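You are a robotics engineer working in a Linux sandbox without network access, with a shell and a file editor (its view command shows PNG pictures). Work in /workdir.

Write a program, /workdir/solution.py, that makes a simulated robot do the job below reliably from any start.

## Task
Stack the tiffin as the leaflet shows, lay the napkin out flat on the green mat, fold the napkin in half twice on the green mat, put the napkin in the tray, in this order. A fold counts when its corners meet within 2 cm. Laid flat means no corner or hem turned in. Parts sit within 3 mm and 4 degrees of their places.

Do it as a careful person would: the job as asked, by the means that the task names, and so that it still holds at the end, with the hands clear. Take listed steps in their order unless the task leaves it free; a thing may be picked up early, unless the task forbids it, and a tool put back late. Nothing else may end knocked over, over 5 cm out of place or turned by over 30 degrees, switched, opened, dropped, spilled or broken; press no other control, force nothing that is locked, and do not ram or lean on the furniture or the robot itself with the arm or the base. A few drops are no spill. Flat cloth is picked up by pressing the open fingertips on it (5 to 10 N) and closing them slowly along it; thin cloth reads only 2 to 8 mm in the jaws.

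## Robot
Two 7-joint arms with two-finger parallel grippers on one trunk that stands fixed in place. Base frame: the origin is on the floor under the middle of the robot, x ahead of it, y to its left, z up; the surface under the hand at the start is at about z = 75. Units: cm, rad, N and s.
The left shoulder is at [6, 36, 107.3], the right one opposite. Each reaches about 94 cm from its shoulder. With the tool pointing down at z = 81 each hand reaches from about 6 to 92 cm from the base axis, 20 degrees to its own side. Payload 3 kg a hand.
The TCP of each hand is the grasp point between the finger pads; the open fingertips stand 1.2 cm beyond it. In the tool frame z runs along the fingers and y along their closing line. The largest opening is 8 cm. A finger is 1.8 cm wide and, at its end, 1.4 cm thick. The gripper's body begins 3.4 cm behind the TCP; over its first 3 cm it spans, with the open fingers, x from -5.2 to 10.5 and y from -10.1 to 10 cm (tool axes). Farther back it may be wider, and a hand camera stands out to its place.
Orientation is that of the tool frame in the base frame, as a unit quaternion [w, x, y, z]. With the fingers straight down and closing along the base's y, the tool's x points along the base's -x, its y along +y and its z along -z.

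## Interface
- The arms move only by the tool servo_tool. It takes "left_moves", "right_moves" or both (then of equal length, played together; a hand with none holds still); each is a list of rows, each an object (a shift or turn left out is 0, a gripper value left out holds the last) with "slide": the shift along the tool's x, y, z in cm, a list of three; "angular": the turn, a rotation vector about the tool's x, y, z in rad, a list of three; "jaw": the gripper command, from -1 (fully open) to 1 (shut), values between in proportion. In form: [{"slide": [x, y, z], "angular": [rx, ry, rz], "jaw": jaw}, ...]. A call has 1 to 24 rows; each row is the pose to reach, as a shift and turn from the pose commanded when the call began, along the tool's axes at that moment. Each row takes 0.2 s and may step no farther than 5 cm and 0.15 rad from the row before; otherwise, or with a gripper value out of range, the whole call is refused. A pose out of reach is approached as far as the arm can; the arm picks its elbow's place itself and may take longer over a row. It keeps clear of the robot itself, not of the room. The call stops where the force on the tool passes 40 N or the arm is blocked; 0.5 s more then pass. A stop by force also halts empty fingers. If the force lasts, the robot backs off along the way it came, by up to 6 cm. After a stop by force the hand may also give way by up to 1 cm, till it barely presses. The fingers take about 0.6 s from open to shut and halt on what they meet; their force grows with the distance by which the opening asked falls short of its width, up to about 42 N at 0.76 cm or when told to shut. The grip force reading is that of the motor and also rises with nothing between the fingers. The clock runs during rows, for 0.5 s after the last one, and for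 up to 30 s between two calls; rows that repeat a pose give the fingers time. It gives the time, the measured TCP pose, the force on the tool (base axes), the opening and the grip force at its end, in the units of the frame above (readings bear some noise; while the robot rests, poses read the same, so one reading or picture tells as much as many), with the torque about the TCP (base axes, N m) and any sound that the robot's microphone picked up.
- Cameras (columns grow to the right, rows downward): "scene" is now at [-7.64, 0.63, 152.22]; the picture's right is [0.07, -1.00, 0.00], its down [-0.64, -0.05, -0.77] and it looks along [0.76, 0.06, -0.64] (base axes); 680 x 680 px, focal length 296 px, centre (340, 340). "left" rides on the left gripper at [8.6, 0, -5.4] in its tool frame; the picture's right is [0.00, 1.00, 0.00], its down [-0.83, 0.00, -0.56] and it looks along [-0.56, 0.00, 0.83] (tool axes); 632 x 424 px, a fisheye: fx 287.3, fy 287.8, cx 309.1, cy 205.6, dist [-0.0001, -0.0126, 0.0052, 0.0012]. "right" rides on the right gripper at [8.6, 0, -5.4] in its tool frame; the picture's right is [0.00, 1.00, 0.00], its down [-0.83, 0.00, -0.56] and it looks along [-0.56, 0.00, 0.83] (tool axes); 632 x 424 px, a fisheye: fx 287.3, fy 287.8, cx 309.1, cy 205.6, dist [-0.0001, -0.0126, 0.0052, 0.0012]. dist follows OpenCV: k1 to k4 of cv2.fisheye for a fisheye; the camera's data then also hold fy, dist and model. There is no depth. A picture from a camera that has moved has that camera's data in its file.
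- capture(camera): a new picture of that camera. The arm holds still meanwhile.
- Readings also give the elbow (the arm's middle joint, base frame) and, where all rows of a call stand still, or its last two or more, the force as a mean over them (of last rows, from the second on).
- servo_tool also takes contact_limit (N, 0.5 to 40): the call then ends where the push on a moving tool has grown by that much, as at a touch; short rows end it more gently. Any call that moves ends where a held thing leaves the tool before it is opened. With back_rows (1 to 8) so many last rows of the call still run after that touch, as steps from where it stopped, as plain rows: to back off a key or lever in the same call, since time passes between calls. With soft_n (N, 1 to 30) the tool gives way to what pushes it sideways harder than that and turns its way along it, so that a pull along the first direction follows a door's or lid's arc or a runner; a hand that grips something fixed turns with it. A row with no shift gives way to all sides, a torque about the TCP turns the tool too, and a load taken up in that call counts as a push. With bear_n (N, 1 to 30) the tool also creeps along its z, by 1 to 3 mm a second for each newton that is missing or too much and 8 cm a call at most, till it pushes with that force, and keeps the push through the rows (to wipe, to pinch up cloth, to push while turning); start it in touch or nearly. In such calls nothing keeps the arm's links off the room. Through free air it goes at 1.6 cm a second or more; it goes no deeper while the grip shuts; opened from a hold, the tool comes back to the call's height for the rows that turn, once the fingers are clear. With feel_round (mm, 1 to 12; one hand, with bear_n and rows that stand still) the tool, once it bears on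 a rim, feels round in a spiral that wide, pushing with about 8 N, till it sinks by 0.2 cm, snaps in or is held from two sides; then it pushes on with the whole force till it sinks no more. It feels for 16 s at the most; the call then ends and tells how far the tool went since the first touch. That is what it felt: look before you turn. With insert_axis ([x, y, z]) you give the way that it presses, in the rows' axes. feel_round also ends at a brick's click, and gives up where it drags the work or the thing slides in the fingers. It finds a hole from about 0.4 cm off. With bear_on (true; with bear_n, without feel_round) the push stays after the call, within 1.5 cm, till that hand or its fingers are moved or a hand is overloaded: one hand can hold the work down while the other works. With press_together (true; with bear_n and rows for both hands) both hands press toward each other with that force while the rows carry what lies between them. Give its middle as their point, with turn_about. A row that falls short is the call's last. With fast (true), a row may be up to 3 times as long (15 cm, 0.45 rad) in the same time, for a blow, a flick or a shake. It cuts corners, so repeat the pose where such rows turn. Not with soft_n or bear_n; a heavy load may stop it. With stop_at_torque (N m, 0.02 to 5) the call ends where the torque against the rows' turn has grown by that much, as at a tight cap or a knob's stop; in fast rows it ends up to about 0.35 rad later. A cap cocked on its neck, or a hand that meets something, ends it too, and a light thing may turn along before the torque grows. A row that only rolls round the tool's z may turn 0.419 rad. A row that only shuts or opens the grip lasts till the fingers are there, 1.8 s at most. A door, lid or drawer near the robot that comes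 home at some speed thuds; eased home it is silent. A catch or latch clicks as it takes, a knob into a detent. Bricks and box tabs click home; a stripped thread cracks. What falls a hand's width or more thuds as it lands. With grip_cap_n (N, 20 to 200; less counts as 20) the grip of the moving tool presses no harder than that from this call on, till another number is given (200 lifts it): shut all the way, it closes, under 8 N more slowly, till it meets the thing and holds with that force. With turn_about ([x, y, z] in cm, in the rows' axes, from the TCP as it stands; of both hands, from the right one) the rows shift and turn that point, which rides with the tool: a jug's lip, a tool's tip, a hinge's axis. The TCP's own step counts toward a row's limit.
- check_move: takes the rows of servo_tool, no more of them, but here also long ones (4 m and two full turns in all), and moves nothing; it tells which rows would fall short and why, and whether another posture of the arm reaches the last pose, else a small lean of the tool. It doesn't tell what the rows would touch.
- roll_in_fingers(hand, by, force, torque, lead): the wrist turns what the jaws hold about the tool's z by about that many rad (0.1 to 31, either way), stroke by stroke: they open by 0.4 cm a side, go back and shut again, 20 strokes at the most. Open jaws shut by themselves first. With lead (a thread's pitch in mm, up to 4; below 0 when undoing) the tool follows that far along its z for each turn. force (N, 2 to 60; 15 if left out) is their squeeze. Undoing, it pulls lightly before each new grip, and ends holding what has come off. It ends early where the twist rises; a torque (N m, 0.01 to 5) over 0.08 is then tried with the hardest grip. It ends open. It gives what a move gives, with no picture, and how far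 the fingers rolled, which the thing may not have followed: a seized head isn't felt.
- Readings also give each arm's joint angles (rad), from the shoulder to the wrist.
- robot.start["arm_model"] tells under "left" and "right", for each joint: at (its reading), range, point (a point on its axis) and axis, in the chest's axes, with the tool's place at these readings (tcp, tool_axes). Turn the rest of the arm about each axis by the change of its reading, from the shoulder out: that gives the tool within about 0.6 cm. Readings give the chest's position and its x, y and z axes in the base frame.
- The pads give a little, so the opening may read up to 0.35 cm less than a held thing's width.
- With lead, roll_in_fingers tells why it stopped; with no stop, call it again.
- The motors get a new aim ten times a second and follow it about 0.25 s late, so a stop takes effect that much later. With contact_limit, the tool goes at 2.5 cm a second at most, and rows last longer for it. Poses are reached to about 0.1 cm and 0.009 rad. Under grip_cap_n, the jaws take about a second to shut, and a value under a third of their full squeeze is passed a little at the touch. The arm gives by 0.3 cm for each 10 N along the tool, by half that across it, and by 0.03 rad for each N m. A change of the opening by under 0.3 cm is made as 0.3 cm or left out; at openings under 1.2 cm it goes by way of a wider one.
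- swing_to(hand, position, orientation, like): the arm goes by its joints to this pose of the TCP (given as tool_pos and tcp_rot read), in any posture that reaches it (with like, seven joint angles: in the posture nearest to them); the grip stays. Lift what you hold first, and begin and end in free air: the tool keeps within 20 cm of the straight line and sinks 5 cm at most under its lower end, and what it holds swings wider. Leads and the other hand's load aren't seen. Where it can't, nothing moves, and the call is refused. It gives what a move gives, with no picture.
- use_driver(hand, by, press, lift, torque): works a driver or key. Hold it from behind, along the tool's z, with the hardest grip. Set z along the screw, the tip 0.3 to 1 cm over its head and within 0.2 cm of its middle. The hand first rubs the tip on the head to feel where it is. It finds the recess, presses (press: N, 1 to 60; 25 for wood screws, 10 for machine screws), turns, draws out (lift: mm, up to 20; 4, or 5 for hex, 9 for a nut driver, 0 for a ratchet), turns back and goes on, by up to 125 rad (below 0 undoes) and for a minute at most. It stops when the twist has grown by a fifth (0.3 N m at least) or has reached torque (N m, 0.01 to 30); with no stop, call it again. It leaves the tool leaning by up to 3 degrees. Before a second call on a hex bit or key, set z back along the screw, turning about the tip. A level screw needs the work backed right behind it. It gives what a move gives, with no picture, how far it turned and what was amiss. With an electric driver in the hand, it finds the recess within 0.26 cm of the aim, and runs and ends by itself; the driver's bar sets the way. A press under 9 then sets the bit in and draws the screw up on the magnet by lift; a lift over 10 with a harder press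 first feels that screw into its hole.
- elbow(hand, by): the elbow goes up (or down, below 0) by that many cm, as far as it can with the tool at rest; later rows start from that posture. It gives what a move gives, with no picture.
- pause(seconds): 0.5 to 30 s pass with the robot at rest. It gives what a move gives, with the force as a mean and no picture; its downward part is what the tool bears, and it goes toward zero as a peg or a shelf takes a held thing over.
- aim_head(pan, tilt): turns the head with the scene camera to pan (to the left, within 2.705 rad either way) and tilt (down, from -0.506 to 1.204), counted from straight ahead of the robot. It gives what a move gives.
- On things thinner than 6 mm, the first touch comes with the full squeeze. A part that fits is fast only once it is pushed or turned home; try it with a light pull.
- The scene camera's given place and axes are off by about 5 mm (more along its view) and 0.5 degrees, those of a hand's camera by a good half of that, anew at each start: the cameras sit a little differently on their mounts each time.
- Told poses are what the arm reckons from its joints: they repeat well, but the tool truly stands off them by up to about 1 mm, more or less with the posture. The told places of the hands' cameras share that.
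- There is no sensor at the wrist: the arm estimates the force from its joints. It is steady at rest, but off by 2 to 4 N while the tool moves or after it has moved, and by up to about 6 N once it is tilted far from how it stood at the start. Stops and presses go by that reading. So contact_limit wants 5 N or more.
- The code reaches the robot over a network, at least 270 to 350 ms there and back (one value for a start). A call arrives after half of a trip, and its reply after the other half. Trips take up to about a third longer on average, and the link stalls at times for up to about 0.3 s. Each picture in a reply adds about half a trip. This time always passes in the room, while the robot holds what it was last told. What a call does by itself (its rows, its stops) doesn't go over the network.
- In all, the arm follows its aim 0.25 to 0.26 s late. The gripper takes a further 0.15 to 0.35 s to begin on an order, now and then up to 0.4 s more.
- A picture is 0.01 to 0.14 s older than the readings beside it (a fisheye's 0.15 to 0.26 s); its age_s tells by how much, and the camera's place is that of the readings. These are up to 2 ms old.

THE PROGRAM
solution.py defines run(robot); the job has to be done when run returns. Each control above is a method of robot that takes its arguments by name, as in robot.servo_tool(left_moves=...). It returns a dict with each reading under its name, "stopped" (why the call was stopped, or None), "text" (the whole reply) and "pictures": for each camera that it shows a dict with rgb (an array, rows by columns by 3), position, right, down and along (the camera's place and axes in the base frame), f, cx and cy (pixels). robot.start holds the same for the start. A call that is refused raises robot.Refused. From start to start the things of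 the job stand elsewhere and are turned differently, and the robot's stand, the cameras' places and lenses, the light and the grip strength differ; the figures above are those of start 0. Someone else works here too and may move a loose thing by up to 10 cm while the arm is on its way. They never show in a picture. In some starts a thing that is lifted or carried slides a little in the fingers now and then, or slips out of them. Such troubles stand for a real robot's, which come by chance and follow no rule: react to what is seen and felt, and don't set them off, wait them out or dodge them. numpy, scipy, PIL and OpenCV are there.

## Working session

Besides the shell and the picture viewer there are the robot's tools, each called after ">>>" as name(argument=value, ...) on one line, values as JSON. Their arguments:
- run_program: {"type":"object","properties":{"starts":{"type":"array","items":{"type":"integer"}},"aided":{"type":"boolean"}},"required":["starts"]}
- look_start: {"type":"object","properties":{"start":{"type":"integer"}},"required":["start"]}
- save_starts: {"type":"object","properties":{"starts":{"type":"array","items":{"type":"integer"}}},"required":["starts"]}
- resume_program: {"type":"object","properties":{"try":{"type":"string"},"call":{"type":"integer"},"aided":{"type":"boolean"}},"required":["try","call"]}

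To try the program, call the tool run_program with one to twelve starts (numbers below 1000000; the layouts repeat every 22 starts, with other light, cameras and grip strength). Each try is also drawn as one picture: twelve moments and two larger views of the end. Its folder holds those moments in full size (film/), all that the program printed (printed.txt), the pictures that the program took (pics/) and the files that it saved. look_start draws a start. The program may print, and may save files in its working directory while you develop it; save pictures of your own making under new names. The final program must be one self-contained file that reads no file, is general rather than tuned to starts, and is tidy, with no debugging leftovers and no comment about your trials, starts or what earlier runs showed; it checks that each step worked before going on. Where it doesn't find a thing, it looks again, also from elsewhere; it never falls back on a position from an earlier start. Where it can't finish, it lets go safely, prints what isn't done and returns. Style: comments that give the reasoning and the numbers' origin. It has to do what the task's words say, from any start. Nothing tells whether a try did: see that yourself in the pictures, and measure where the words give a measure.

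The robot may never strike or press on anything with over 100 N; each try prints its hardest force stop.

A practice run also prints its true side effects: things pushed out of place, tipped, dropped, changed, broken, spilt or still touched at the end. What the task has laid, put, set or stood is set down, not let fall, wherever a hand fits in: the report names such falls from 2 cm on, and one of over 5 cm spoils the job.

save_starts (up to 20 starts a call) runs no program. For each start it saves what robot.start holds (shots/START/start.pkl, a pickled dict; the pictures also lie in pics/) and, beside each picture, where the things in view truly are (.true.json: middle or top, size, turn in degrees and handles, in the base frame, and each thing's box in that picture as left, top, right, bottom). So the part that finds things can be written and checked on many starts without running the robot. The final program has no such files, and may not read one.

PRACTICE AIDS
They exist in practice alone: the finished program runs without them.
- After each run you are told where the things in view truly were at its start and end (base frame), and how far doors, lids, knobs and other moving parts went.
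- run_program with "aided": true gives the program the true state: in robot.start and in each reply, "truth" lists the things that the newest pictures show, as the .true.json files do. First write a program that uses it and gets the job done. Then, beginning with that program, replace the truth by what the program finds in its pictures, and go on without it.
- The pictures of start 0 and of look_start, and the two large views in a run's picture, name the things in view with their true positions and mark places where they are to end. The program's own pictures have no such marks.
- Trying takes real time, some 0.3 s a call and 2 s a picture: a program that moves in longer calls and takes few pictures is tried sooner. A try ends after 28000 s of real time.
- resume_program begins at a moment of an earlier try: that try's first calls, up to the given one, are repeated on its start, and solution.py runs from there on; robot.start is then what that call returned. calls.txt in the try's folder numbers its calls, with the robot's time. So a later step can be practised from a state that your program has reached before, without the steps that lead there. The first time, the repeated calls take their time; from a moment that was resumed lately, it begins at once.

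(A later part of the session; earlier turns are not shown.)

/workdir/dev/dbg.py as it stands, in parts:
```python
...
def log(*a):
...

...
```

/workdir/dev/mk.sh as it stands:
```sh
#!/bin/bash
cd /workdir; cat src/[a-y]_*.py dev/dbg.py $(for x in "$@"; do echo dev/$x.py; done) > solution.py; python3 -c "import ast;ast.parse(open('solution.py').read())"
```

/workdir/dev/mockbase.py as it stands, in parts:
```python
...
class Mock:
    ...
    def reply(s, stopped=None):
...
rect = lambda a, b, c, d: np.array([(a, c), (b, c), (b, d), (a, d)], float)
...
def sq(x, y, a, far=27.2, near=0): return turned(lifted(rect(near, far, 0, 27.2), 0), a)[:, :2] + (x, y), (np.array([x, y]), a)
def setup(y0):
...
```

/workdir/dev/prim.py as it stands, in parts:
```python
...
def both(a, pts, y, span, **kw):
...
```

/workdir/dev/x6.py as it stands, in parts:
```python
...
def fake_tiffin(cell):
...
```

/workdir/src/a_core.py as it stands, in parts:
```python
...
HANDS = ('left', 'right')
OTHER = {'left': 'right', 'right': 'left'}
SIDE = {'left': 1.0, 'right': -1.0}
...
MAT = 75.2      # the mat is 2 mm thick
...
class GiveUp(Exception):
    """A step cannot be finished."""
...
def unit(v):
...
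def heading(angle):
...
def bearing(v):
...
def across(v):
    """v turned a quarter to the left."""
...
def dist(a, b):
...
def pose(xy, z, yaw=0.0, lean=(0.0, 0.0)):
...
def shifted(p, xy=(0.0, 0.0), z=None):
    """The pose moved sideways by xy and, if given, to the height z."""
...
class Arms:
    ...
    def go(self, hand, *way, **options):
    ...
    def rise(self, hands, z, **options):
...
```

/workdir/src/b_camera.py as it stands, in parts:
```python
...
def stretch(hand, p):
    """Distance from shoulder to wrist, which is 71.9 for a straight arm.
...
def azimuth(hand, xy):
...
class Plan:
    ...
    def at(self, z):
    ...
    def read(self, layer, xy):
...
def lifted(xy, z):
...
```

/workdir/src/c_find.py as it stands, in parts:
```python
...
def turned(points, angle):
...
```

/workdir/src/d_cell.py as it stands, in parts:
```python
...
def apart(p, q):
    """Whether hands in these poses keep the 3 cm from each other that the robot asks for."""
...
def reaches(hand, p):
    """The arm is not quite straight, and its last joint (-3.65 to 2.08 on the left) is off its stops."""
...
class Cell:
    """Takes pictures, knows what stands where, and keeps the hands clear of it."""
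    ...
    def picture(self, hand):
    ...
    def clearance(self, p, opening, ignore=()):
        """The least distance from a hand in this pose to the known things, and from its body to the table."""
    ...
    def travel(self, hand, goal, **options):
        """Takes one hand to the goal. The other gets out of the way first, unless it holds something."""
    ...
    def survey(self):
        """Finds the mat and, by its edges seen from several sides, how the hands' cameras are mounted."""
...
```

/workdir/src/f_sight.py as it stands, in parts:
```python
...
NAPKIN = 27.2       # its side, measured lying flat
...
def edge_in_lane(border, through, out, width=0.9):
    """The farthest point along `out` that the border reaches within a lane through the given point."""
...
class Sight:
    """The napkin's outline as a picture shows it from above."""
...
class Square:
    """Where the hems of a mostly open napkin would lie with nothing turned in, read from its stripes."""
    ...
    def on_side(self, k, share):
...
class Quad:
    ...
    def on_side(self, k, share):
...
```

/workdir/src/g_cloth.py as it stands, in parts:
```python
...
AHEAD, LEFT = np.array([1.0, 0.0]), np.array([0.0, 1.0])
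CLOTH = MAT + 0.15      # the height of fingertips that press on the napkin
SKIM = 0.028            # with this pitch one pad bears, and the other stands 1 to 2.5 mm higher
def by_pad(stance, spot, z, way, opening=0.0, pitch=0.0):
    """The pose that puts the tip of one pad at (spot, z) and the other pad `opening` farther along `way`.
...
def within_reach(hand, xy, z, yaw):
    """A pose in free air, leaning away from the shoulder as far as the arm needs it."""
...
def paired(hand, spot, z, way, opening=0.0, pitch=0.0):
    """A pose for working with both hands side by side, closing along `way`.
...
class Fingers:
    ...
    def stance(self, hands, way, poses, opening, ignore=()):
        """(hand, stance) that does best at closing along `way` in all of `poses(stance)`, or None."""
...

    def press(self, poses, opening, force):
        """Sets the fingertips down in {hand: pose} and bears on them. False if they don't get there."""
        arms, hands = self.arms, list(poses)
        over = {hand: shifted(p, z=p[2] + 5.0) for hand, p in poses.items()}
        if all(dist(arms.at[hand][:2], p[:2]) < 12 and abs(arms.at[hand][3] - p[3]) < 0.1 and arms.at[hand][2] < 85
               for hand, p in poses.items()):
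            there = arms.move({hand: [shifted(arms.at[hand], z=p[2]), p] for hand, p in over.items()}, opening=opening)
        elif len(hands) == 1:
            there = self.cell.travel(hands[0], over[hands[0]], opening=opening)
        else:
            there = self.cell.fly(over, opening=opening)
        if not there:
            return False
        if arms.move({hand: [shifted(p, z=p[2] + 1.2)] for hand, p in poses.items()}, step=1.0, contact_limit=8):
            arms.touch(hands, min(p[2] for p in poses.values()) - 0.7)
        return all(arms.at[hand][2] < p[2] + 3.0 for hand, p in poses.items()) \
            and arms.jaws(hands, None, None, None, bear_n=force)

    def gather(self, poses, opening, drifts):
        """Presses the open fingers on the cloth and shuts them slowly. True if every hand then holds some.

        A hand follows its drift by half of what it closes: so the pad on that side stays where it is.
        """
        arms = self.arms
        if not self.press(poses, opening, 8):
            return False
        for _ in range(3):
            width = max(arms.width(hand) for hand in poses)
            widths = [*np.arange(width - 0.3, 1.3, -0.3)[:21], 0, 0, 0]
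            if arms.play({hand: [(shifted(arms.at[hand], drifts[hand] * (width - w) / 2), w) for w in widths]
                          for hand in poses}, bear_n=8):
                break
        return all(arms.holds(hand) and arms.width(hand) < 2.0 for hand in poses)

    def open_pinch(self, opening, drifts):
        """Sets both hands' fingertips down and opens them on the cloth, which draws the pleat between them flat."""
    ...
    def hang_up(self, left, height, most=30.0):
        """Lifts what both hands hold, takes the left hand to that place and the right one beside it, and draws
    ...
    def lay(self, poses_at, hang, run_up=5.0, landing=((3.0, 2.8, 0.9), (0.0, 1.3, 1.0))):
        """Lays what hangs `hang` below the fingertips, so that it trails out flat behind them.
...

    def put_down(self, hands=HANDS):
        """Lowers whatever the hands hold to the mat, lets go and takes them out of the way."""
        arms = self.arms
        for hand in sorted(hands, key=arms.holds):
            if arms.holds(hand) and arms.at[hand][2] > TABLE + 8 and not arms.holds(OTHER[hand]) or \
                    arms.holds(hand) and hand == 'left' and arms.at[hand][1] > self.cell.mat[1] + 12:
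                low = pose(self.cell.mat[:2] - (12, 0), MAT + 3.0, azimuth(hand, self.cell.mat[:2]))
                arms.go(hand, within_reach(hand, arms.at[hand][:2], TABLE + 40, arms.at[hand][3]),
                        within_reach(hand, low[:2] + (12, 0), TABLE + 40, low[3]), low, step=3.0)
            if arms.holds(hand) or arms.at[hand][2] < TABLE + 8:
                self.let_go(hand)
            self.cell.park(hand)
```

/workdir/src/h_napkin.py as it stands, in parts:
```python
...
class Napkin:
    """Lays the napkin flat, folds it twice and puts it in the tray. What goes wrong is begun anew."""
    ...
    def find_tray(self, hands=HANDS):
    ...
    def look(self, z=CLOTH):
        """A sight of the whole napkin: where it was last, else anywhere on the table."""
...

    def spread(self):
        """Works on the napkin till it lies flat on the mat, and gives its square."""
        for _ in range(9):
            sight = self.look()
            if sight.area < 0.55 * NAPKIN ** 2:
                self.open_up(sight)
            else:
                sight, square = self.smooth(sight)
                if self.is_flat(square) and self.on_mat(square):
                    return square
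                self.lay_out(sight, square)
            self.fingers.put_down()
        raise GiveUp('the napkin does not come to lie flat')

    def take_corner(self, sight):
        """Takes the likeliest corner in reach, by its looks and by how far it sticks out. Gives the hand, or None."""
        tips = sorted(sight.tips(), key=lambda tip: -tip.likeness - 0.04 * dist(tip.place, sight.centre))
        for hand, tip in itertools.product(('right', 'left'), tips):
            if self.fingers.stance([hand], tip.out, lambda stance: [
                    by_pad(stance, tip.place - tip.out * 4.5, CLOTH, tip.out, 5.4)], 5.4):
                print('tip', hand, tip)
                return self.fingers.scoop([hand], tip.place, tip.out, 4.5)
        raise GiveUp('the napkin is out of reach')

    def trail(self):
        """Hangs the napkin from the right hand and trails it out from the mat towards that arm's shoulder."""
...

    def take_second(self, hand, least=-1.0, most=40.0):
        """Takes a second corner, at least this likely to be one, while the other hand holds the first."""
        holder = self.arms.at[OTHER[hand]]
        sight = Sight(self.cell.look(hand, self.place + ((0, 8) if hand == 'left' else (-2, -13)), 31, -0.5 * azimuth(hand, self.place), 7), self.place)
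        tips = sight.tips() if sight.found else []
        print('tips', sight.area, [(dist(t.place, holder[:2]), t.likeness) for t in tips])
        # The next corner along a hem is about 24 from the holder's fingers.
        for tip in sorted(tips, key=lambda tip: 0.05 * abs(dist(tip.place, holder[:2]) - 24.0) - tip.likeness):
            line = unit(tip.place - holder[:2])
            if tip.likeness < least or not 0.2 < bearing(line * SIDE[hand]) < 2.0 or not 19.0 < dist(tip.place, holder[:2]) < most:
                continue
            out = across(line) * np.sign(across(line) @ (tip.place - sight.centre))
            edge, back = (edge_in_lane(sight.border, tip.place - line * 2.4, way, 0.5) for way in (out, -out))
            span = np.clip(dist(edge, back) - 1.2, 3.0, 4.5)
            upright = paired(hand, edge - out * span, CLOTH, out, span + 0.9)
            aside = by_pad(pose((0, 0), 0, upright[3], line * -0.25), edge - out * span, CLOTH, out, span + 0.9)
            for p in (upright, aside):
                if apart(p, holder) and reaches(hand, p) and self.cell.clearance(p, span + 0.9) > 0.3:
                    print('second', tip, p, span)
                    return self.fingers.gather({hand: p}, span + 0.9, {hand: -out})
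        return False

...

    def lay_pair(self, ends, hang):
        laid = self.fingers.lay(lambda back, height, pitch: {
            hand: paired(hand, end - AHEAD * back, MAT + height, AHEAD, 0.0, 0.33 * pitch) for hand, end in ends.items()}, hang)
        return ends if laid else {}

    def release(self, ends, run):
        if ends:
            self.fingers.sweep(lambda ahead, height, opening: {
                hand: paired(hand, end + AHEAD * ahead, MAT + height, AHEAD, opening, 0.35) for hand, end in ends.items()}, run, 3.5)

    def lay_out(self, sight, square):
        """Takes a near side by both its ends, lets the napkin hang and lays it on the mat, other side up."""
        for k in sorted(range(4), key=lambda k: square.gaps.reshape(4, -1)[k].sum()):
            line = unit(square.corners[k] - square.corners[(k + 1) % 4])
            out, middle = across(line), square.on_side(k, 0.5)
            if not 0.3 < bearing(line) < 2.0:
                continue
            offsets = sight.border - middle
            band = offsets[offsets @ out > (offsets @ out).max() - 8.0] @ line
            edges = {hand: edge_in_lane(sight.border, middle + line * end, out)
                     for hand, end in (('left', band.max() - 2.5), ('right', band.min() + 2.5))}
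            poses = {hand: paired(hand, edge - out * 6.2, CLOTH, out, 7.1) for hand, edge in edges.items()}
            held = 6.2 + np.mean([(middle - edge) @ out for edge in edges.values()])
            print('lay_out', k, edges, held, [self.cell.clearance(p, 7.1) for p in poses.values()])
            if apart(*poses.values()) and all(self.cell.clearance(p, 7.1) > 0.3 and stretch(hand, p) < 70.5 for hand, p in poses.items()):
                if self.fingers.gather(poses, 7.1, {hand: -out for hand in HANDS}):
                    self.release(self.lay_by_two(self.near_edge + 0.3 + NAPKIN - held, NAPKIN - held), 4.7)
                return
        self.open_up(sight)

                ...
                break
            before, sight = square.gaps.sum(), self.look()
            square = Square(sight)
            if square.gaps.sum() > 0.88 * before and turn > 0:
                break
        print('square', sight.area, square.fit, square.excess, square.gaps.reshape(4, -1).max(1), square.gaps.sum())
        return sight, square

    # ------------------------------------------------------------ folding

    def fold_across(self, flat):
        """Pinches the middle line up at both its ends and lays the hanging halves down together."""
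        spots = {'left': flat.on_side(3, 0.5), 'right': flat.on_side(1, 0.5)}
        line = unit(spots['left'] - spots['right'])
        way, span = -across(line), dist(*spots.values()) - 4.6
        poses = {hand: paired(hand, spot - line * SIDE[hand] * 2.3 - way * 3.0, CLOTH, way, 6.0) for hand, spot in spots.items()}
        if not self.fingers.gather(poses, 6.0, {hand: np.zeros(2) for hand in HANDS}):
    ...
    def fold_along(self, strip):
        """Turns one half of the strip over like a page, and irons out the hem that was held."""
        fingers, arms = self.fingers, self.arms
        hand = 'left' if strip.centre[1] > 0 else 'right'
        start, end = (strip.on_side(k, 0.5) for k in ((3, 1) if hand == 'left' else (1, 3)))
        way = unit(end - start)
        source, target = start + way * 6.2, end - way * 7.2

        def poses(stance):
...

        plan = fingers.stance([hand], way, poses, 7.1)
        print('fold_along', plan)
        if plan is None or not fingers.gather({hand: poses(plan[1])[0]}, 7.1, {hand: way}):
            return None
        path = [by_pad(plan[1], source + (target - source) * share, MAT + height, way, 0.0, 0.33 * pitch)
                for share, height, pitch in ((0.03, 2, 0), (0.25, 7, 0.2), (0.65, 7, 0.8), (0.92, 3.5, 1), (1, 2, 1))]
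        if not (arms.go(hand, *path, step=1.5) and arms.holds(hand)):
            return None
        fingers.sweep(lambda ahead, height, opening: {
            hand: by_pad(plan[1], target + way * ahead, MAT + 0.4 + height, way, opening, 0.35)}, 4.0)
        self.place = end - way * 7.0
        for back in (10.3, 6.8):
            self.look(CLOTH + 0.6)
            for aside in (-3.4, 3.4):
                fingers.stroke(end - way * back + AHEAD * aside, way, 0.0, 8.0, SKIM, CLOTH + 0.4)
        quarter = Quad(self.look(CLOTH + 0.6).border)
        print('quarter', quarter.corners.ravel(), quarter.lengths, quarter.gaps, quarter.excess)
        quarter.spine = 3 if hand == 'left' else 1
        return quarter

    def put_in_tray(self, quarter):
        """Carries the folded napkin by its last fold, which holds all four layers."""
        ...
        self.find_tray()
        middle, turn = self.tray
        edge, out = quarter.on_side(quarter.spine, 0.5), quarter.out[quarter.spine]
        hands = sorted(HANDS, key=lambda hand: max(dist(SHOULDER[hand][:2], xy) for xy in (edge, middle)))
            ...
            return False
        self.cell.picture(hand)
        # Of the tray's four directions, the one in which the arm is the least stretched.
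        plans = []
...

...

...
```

View /workdir/v/a.png

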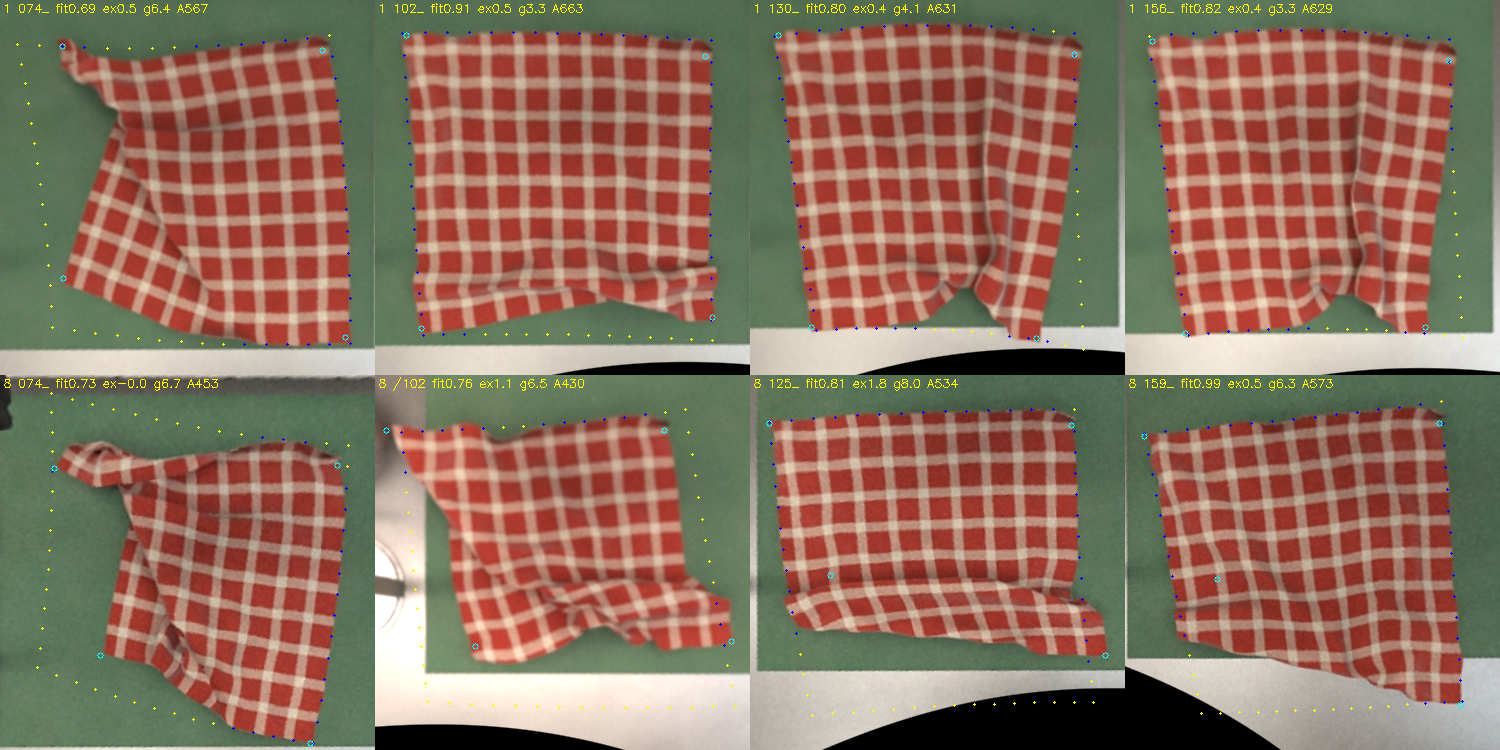

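```bash
cd /workdir && cp -r src /tmp/src_0600 && python3 - <<'E'
import re
def sub(f, a, b):
    s = open(f).read(); assert s.count(a) == 1, (f, a, s.count(a)); open(f, 'w').write(s.replace(a, b))
g = 'src/g_cloth.py'
sub(g, '''    def press(self, poses, opening, force):
        """Sets the fingertips down in {hand: pose} and bears on them. False if they don't get there."""''',
'''    def press(self, poses, opening, force, aside=(0.0, 0.0)):
        """Sets the fingertips down in {hand: pose} and bears on them. False if they don't get there.

        A single hand comes down so far aside, and covers the rest of its way low over the table.
        """''')
sub(g, "there = self.cell.travel(hands[0], over[hands[0]], opening=opening)",
       "there = self.cell.travel(hands[0], shifted(over[hands[0]], aside), opening=opening) \\\n                and (not np.any(aside) or arms.go(hands[0], over[hands[0]], step=3.0))")
sub(g, "def gather(self, poses, opening, drifts):", "def gather(self, poses, opening, drifts, aside=(0.0, 0.0)):")
sub(g, "if not self.press(poses, opening, 8):", "if not self.press(poses, opening, 8, aside):")
sub(g, '''    def put_down(self''', '''    def drag(self, spot, shift, z=CLOTH):
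        """Bears on the cloth with the shut fingers and slides it along. False if no hand can."""
        for way in (AHEAD, LEFT, unit(AHEAD + LEFT), unit(AHEAD - LEFT)):
            def poses(stance):
                return [by_pad(stance, xy, z, way) for xy in (spot, spot + shift)]

            plan = self.stance(HANDS, way, poses, 0.0)
            if plan and self.press({plan[0]: poses(plan[1])[0]}, 0.0, 5):
                self.arms.go(plan[0], shifted(self.arms.at[plan[0]], shift), step=0.6, bear_n=5)
                self.arms.rise([plan[0]], z + 5.5, step=1.5)
                return True
        return False

    def put_down(self''')
h = 'src/h_napkin.py'
s = open(h).read()
a = s.index('    def spread(self):'); b = s.index('    def take_corner(')
s = s[:a] + '''    def spread(self):
        """Works on the napkin till it lies flat on the mat, and gives its square."""
        laid = 0
        for _ in range(14):
            sight = self.look()
            if sight.area < 0.52 * NAPKIN ** 2:     # folded once, it covers one half at most
                laid = 0
                self.open_up(sight)
            else:
                square = Square(sight)
                if laid and square.fit > 0.75 and square.gaps.max() < 5.5 and self.on_mat(square, 1.5):
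                    sight, square = self.smooth(sight, square)
                    if self.is_flat(square) and self.on_mat(square, 0.3):
                        return square
                laid += 1
                # What is turned under and doesn't drop out by itself comes on top when the napkin is turned over.
                if not (self.turn_over(sight, square) if laid % 3 == 0 else self.draw_home(sight)):
                    self.open_up(self.look())
            self.fingers.put_down()
        raise GiveUp('the napkin does not come to lie flat')

''' + s[b:]
a = s.index('    def take_second('); b = s.index('    def lay_pair(')
s = s[:a] + '''    def take_second(self, hand, fits):
        """Takes the likeliest corner for which `fits(tip, distance)` holds, while the other hand holds a first one."""
        holder = self.arms.at[OTHER[hand]]
        view = self.place + ((0, 8) if hand == 'left' else (-2, -13))
        sight = Sight(self.cell.look(hand, view, 31, -0.5 * azimuth(hand, self.place), 7), self.place)
        tips = sight.tips() if sight.found else []
        print('tips', sight.area, [(dist(t.place, holder[:2]), t.likeness) for t in tips])
        # The next corner along a hem is about 24 from the holder's fingers.
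        for tip in sorted(tips, key=lambda tip: 0.05 * abs(dist(tip.place, holder[:2]) - 24.0) - tip.likeness):
            line, distance = unit(tip.place - holder[:2]), dist(tip.place, holder[:2])
            if distance < 18.5 or not 0.2 < bearing(line * SIDE[hand]) < 2.0 or not fits(tip, distance):
                continue
            out = across(line) * np.sign(across(line) @ (tip.place - sight.centre))
            edge, back = (edge_in_lane(sight.border, tip.place - line * 2.4, way, 0.5) for way in (out, -out))
            span = np.clip(dist(edge, back) - 1.2, 3.0, 4.5)
            upright = paired(hand, edge - out * span, CLOTH, out, span + 0.9)
            away = by_pad(pose((0, 0), 0, upright[3], line * -0.25), edge - out * span, CLOTH, out, span + 0.9)
            for p in (upright, away):
                if apart(p, holder) and reaches(hand, p) and self.cell.clearance(p, span + 0.9) > 0.3:
                    print('second', tip, p, span)
                    # Straight from above, the right hand would meet the left forearm.
                    return self.fingers.gather({hand: p}, span + 0.9, {hand: -out}, line * 7.0 * (hand == 'right'))
        return False

    def open_up(self, sight):
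        """Opens a crumpled napkin.

        Trailed by one corner it shows a second, mostly the opposite one. Stretched between these it
        lies down as a triangle, whose apex is a neighbour of both.
        """
        if self.take_corner(sight) == 'right' and self.trail() and self.take_second('left', lambda tip, distance: True):
            ends = self.lay_by_two(self.mat[0] + 5.5, NAPKIN - 4.5)
            if ends:
                self.release({'right': ends['right']}, 3.0)
                # The left hand holds on, turned and leaning so as to leave room at the apex.
                self.arms.go('left', shifted(self.arms.at['left'], AHEAD * 3.0, MAT + 3.0),
                             pose(ends['left'] + AHEAD * 3.5, MAT + 3.0, 1.1, heading(1.1) * -0.12), step=1.5)
                if self.take_second('right', lambda tip, distance: tip.likeness > 0.4 and tip.out[0] < -0.85 and distance < 27):
                    self.release(self.lay_by_two(self.mat[0] + 7.0, NAPKIN - 4.5), 4.3)

    def lay_by_two(self, x, hang):
        """Stretches what the hands hold and lays it towards the leaflet, till they are at x. Gives {hand: place}."""
        left = np.array([x, self.mat[1] + 10.0])        # the left hand's body then just passes the tiffin
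        span = min(self.fingers.hang_up(left - AHEAD * (hang + 5.0), hang + 3.0), 26.0)
        self.place = np.array([x - 9.0, self.mat[1] - 1.5])
        return self.lay_pair({'left': left, 'right': left - LEFT * span}, hang)

''' + s[b:]
a = s.index('    def lay_out('); b = s.index('    # ------------------------------------------------------------ folding')
s = s[:a] + '''    def fit_together(self, poses, opening):
        return apart(*poses.values()) and all(
            self.cell.clearance(p, opening) > 0.3 and stretch(hand, p) < 70.5 for hand, p in poses.items())

    def turn_over(self, sight, square):
        """Takes a near side by both its ends, lets the napkin hang and lays it on the mat, other side up."""
        for k in sorted(range(4), key=lambda k: square.gaps.reshape(4, -1)[k].sum()):
            line = unit(square.corners[k] - square.corners[(k + 1) % 4])
            out, middle = across(line), square.on_side(k, 0.5)
            if not 0.3 < bearing(line) < 2.0:
                continue
            offsets = sight.border - middle
            band = offsets[offsets @ out > (offsets @ out).max() - 8.0] @ line
            edges = {hand: edge_in_lane(sight.border, middle + line * end, out)
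                     for hand, end in (('left', band.max() - 2.5), ('right', band.min() + 2.5))}
            poses = {hand: paired(hand, edge - out * 6.2, CLOTH, out, 7.1) for hand, edge in edges.items()}
            held = 6.2 + np.mean([(middle - edge) @ out for edge in edges.values()])
            print('turn_over', k, edges, held, [self.cell.clearance(p, 7.1) for p in poses.values()])
            if self.fit_together(poses, 7.1):
                if self.fingers.gather(poses, 7.1, {hand: -out for hand in HANDS}):
                    self.release(self.lay_by_two(self.near_edge + 0.3 + NAPKIN - held, NAPKIN - held), 4.7)
                return True
        return False

    def near_corners(self, sight):
        """The sight and {hand: corner} of the near hem, once that is drawn out far enough for two hands.

        The triangle's crease leaves a pleat, which draws the left corner in.
        """
        for last in (False, False, True):
            corners = {hand: sight.border[np.argmax(sight.border @ (-1, SIDE[hand]))] for hand in HANDS}
            if last or dist(*corners.values()) > 24.0:
                break
            side = unit(sight.border[np.argmax(sight.border @ (1, -1))] - corners['right'])
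            shift = corners['right'] + across(side) * (NAPKIN - 1.5) - corners['left']
            spot = corners['left'] + unit(side - across(side)) * 2.4
            print('drag', corners, shift)
            if not any(self.fingers.drag(spot, unit(shift) * min(np.linalg.norm(shift), 10.0) * share) for share in (1.0, 0.75, 0.5)):
                break
            sight = self.look()
        return sight, corners

    def draw_home(self, sight):
        """Pinches the near hem at both ends, lets the napkin hang and lays it on the mat from the far side."""
        span, poses, held = 5.0, {}, {}
        sight, corners = self.near_corners(sight)
        line = unit(corners['left'] - corners['right'])
        out = across(line)
        for hand, corner in corners.items():
            edge = edge_in_lane(sight.border, corner - line * SIDE[hand] * 2.2, out)
            # Astride the mat's edge, the outer pad would hang in the air.
            held[hand] = span + max(1.7, (self.near_edge + 0.8 - edge[0]) * (edge[0] > self.near_edge - 1.7 - span - 1.0))
            poses[hand] = paired(hand, edge - out * held[hand], CLOTH, out, span)
        print('draw_home', corners, held)
        if not self.fit_together(poses, span):
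            return False
        if not self.fingers.gather(poses, span, {hand: -out for hand in HANDS}):
            return True
        hang, left = NAPKIN + 1.2 - min(held.values()), np.array([self.near_edge + 8.0, self.mat[1] + 10.0])
        apart_by = self.fingers.hang_up(left, hang + 4.0, NAPKIN - 4.2)
        ends = {hand: np.array([self.near_edge + 2.0 + held[hand], left[1] - apart_by * (hand == 'right')]) for hand in HANDS}
        self.place = self.mat + (-1.0, -1.5)

        def poses_at(back, height, pitch):
            low = {hand: paired(hand, end + AHEAD * back, MAT + height, -AHEAD, 0.0, 0.3 * pitch) for hand, end in ends.items()}
            return low if height < 6 else {hand: within_reach(hand, p[:2], p[2], p[3]) for hand, p in low.items()}

        # The hem hangs 2.5 below the fingertips. They come down on it last, going back a little, so that it slides outwards.
        if self.fingers.lay(poses_at, hang, 1.2, ((-1.2, 4.4, 1.0), (-0.9, 2.2, 1.0), (0.0, 0.9, 0.0))):
            self.fingers.open_pinch(span + 0.5, {hand: LEFT * SIDE[hand] * 0.12 - AHEAD * 1.35 for hand in HANDS})
        return True

    def on_mat(self, shape, leeway):
        offsets = turned(lifted(shape.corners - self.mat, 0.0), -self.cell.mat[2])[:, :2]
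        return np.all(np.abs(offsets) < self.cell.mat[3:] / 2 + leeway)

    @staticmethod
    def is_flat(square):
        return square.gaps.max() < 1.3 and square.excess < 1.0 and square.fit > 0.88

    def smooth(self, sight, square):
        """Strokes turned-in corners and hems out, as long as that helps. Those turned under it can't get at."""
        for turn in range(4):
            print('square', sight.area, square.fit, square.excess, square.gaps.reshape(4, -1).max(1), square.gaps.sum())
            gaps, done = square.gaps.copy(), []
            if turn == 0:
                # The far corners have been held, and may stand up in a way that doesn't show from above.
                gaps[[28, 42]] = np.maximum(gaps[[28, 42]], 1.1)
            for k in np.argsort(-gaps)[:np.sum(gaps >= 1.1)]:
                foot = square.feet[k]
                if len(done) < 5 and all(dist(foot, other) > 7.0 for other in done) and self.stroke_out(square, k, turn):
                    done.append(foot)
            if not done:
                break
            before, sight = square.gaps.max(), self.look()
            square = Square(sight)
            if self.is_flat(square) or square.gaps.max() > before - 0.2 and turn > 0:
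                break
        print('square', sight.area, square.fit, square.excess, square.gaps.reshape(4, -1).max(1), square.gaps.sum())
        return sight, square

    def stroke_out(self, square, k, turn):
        """Strokes towards the k-th point of the hems, as squarely as there is room for."""
        foot, gap, corner = square.feet[k], square.gaps[k], (k + 2) // 14 % 4
        at_corner = (k + 2) % 14 < 5 and square.gaps[14 * corner] > 0.7 * gap or k % 14 == 0
        if at_corner:
            foot, gap = square.feet[14 * corner], square.gaps[14 * corner]
        out = unit((square.corners[corner] if at_corner else square.on_side(k // 14, 0.5)) - square.centre)
        print('stroke', k, gap, foot, out)
        for way in (heading(bearing(out) + aside) for aside in (0.0, 0.35, -0.35, 0.7, -0.7)):
            if k < 14 and not at_corner and turn % 2 == 0:
                # The near hem has been held: the pleat of that lies 1.6 to 5.6 inside it.
                stroked = self.fingers.stroke(foot - way * 5.6, way, 4.0, min(4.3 + gap, 8.0))
            else:
                # A flap reaches as far inside the fold as the hem is missing outside it.
                stroked = self.fingers.stroke(foot - out * gap - way * np.clip(8.0 - 2 * gap, 2.4, 7.0), way, 0.0, 8.0, SKIM)
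            if stroked:
                return True
        return False

''' + s[b:]
open(h, 'w').write(s)
sub(h, '''        for back in (10.3, 6.8):
            self.look(CLOTH + 0.6)
            for aside in (-3.4, 3.4):
                fingers.stroke(end - way * back + AHEAD * aside, way, 0.0, 8.0, SKIM, CLOTH + 0.4)
''', '''        for lanes in ((-4.2, 3.2), (-1.0,)):
            self.look(CLOTH + 0.6)
            for aside in lanes:
                print('iron', fingers.stroke(end - way * 8.3 + AHEAD * aside, way, 0.0, 8.0, SKIM, CLOTH + 0.4))
''')
E
sed -i "s/'lay_out'/'turn_over', 'draw_home'/" dev/x6.py
cat > dev/m2.py <<'E'
exec(open('/workdir/dev/mockbase.py').read())
print = lambda *a: None
for y0 in (2.5, -7.5, 12.5, 22.5):
    m, cell, n = setup(y0)
    m.poly, m.square = sq(52.5, y0 - 14, -0.15, 24)
    n.find_tray()
    m.poly = np.array([(51, -11.5), (76, -13), (76, 11), (72, 6), (59, 6.5)]) + (0, y0)
    s = n.look(); look = n.look
    def wide(*a): m.poly, m.square = sq(52.5, y0 - 14, -0.15, 24); return look()
    f = n.fingers.drag
    def drag(*a): r = f(*a); _print('drag', r, np.round(a, 1), cell.arms.at); return r
    n.fingers.drag = drag
    n.look = wide; m.stage = 'home'; _print('home', n.draw_home(s)); n.look = look; n.fingers.put_down()
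    m.stage = 'smooth'; f = n.fingers.stroke
    def stroke(*a, **k):
        r = f(*a, **k); _print('   ', r, np.round(a[0], 1), np.round(a[1], 1), end=';'); return r
    n.fingers.stroke = stroke
    for far, near in ((25.2, 0), (27.2, 2), (27.2, 0)):
        m.poly, m.square = sq(51.2, y0 - 15.1, 0, far, near); s = n.look()
        def flat(*a): m.poly, m.square = sq(51.2, y0 - 15.1, 0); return look()
        n.look = flat; s, Q = n.smooth(s, Square(s)); n.look = look; _print()
    m.stage = 'fold1'; m.poly = rect(64.6, 78.3, n.lane - 13.6, n.lane + 13.6); strip = n.fold_across(Q)
    m.stage = 'fold2'; m.poly = rect(64.6, 78.3, n.lane - 13.6, n.lane) if strip.centre[1] > 0 else rect(64.6, 78.3, n.lane, n.lane + 13.6); q = n.fold_along(strip); _print(q is not None)
    m.stage = 'tray'; _print(n.put_in_tray(q))
    _print(y0, 't', round(m.t))
    for k, v in m.worst.items(): _print('   ', k, v)
E
python3 dev/m2.py
```

```text
drag True [[60.7  7.2]
 [-5.9  7.7]] {'left': array([ 30.,  64., 104.,   0.,   0.,   0.]), 'right': array([54.74, 14.9 , 80.85,  1.57, -0.  , -0.  ])}
home True
    True [71.8 10.8] [0.7 0.7];    True [71.8 -8.7] [ 0.7 -0.7];    True [70.2  4.6] [ 1. -0.];
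    True [74.2  9.9] [0.7 0.7];    True [72.4  4.6] [ 1. -0.];    True [72.4 -3. ] [ 1. -0.];    True [74.3 -7.6] [ 0.7 -0.7];
    True [73.2 -7.5] [ 0.7 -0.7];    True [73.2  9.4] [0.7 0.7];
    True [67.3 -3.7] [ 0. -1.];    True [74.7 -3.7] [ 0. -1.];    True [70.5 -3.7] [ 0. -1.];True
True
2.5 t 443
    ('smooth', 'left', 'clear') (np.float64(-0.24), array([75.76, -2.84, 76.34, -1.57,  0.03, -0.15]))
drag True [[60.7 -2.8]
 [-5.9  7.7]] {'left': array([ 30.,  64., 104.,   0.,   0.,   0.]), 'right': array([54.75,  4.91, 80.85,  1.57, -0.  , -0.  ])}
home True
    True [70.  -1.4] [ 1. -0.];    True [ 71.8 -18.6] [ 0.7 -0.7];    True [ 70.2 -11.4] [ 1. -0.];
    True [72.5 -1.8] [ 1. -0.];    True [ 74.2 -18.2] [ 0.7 -0.7];    True [ 72.4 -11. ] [ 1. -0.];
    True [ 73.5 -17.7] [ 0.7 -0.7];    True [73.2 -0.6] [0.7 0.7];
    False [67.3 -2.5] [0. 1.];    True [74.7 -2.5] [0. 1.];    True [70.5 -2.5] [0. 1.];True
True
-7.5 t 376
drag True [[60.7 17.2]
 [-5.9  7.7]] {'left': array([ 30.,  64., 104.,   0.,  -0.,   0.]), 'right': array([54.75, 24.91, 80.85,  1.57, -0.  , -0.  ])}
home True
    True [70.2 11.4] [ 1. -0.];    True [71.8  1.4] [ 0.7 -0.7];    True [71.8 20.7] [0.7 0.7];
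    True [72.5 11.6] [ 1. -0.];    True [74.2  1.7] [ 0.7 -0.7];    True [74.2 20.2] [0.7 0.7];
    True [73.4  2.5] [ 0.7 -0.7];    True [73.3 19.4] [0.7 0.7];
    True [67.3  5.5] [ 0. -1.];    True [74.7  5.5] [ 0. -1.];    True [70.5  5.5] [ 0. -1.];True
True
12.5 t 435
    ('home', 'hands') (np.float64(-0.0), array([ 47.  ,  38.57, 102.1 ,  -0.06,  -0.1 ,   0.01]), array([54.75, 24.91, 80.85,  1.57, -0.  , -0.  ]))
drag True [[60.7 27.2]
 [-5.8  7.8]] {'left': array([54.87, 35.01, 80.85,  1.57, -0.  ,  0.  ]), 'right': array([ 30., -64., 104.,   0.,  -0.,  -0.])}
home True
    True [70.1 16. ] [ 1. -0.];    True [70.2 25.5] [ 1. -0.];    True [71.7 11.6] [ 0.7 -0.7];    True [71.8 30.7] [0.7 0.7];
    True [72.4 15.4] [ 1. -0.];    True [74.1 11.7] [ 0.7 -0.7];    True [74.2 30.3] [0.7 0.7];    True [72.5 22.6] [ 1. -0.];
    True [73.4 12.6] [ 0.7 -0.7];    True [73.4 29.5] [0.7 0.7];
    True [67.4 14.9] [ 0. -1.];    True [74.8 14.9] [ 0. -1.];    True [70.6 14.9] [ 0. -1.];True
True
22.5 t 446
    ('smooth', 'left', 'clear') (np.float64(-0.28), array([76.78, 33.31, 76.44, -0.79,  0.22, -0.18]))
```

```bash
cd /workdir && cat > dev/ed.py <<'E'
def sub(f, a, b):
    f = '/workdir/' + f
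    s = open(f).read(); assert s.count(a) == 1, (f, a, s.count(a)); open(f, 'w').write(s.replace(a, b))
def block(f, start, end, text):
    f = '/workdir/' + f
    s = open(f).read(); a = s.index(start); b = s.index(end, a + 1) if end else len(s)
    open(f, 'w').write(s[:a] + text + s[b:])
G, H, F, D = 'src/g_cloth.py', 'src/h_napkin.py', 'src/f_sight.py', 'src/d_cell.py'
E
python3 - <<'E'
import sys; sys.path.insert(0,'dev')
from ed import *
sub(G, '''                self.arms.rise([plan[0]], z + 5.5, step=1.5)
                return True''', '''                self.arms.rise([plan[0]], z + 5.5, step=1.5, opening=1.5)
                return True''')
sub(H, '''        hand = 'left' if strip.centre[1] > 0 else 'right'
        start, end = (strip.on_side(k, 0.5) for k in ((3, 1) if hand == 'left' else (1, 3)))
''', '''        start, end = strip.on_side(3, 0.5), strip.on_side(1, 0.5)
''')
sub(H, '''        plan = fingers.stance([hand], way, poses, 7.1)
        print('fold_along', plan)
        if plan is None or not fingers.gather({hand: poses(plan[1])[0]}, 7.1, {hand: way}):
            return None
        path = [by_pad(plan[1], ''', '''        hand, stance = fingers.stance(HANDS, way, poses, 7.1) or (None, None)
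        print('fold_along', hand, stance)
        if hand is None or not fingers.gather({hand: poses(stance)[0]}, 7.1, {hand: way}):
            return None
        path = [by_pad(stance, ''')
sub(H, "hand: by_pad(plan[1], target + way * ahead", "hand: by_pad(stance, target + way * ahead")
sub(H, "        quarter.spine = 3 if hand == 'left' else 1\n", "")
sub(H, "quarter.on_side(quarter.spine, 0.5), quarter.out[quarter.spine]", "quarter.on_side(3, 0.5), quarter.out[3]")
sub(H, "        self.cell.picture(hand)\n        # Of", "        # Of")
sub(H, "        self.cell.picture(hand)\n        fingers.sweep", "        fingers.sweep")
E
sed -i 's/ if strip.centre\[1\] > 0 else rect(64.6, 78.3, n.lane, n.lane + 13.6)//' dev/m2.py
python3 dev/m2.py | grep -v "^drag\|^ \[" | cut -c1-200 | grep -v "0.7"
cat > dev/x8.py <<'E'
LIMIT = 345
PEEK = [False]
def peeking(cls, name):
    f = getattr(cls, name)
    def g(self, *a, **k):
        r = f(self, *a, **k)
        if PEEK[0] or name in ('open_pinch',):
            log('   after', name)
            self.cell.picture(min(HANDS, key=lambda h: self.arms.at[h][2] + 0.1 * abs(self.arms.at[h][1])))
        return r
    setattr(cls, name, g)
for n in ('gather', 'sweep', 'stroke'): peeking(Fingers, n)
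_look = Napkin.look
def look(self, *a, **k):
    s = _look(self, *a, **k)
    if self.arms.reply['time_s'] > LIMIT and not PEEK[0]: raise GiveUp('time')
    return s
Napkin.look = look
_ou = Napkin.open_up
def open_up(self, sight):
    if self.arms.reply['time_s'] > LIMIT - 130: raise GiveUp('time')
    return _ou(self, sight)
Napkin.open_up = open_up
def main(robot):
    cell = Cell(robot)
    cell.survey()
    log('mat', cell.mat, 'mounts', [list(np.round(cell.mounts[h], 4)) for h in HANDS].__repr__().replace('np.float64', ''))
    fake_tiffin(cell)
    n = Napkin(cell)
    n.find_tray()
    flat = n.spread()
    log('FLAT', cell.arms.reply['time_s'])
    PEEK[0] = True
    strip = n.fold_across(flat)
    quarter = strip and n.fold_along(strip)
    quarter and n.put_in_tray(quarter)
E
dev/mk.sh x6 x8
```

```text
home True
    True [67.3 -3.7] [ 0. -1.];    True [74.7 -3.7] [ 0. -1.];    True [70.5 -3.7] [ 0. -1.];True
True
2.5 t 443
    ('smooth', 'left', 'clear') (np.float64(-0.24), array([75.76, -2.84, 76.34, -1.57,  0.03, -0.15]))
home True
    True [ 67.3 -12.3] [ 0. -1.];    True [ 74.7 -12.3] [ 0. -1.];    True [ 70.5 -12.3] [ 0. -1.];True
True
-7.5 t 387
home True
    True [67.3  5.5] [ 0. -1.];    True [74.7  5.5] [ 0. -1.];    True [70.5  5.5] [ 0. -1.];True
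True
12.5 t 441
home True
    True [67.4 14.9] [ 0. -1.];    True [74.8 14.9] [ 0. -1.];    True [70.6 14.9] [ 0. -1.];True
True
22.5 t 446
```

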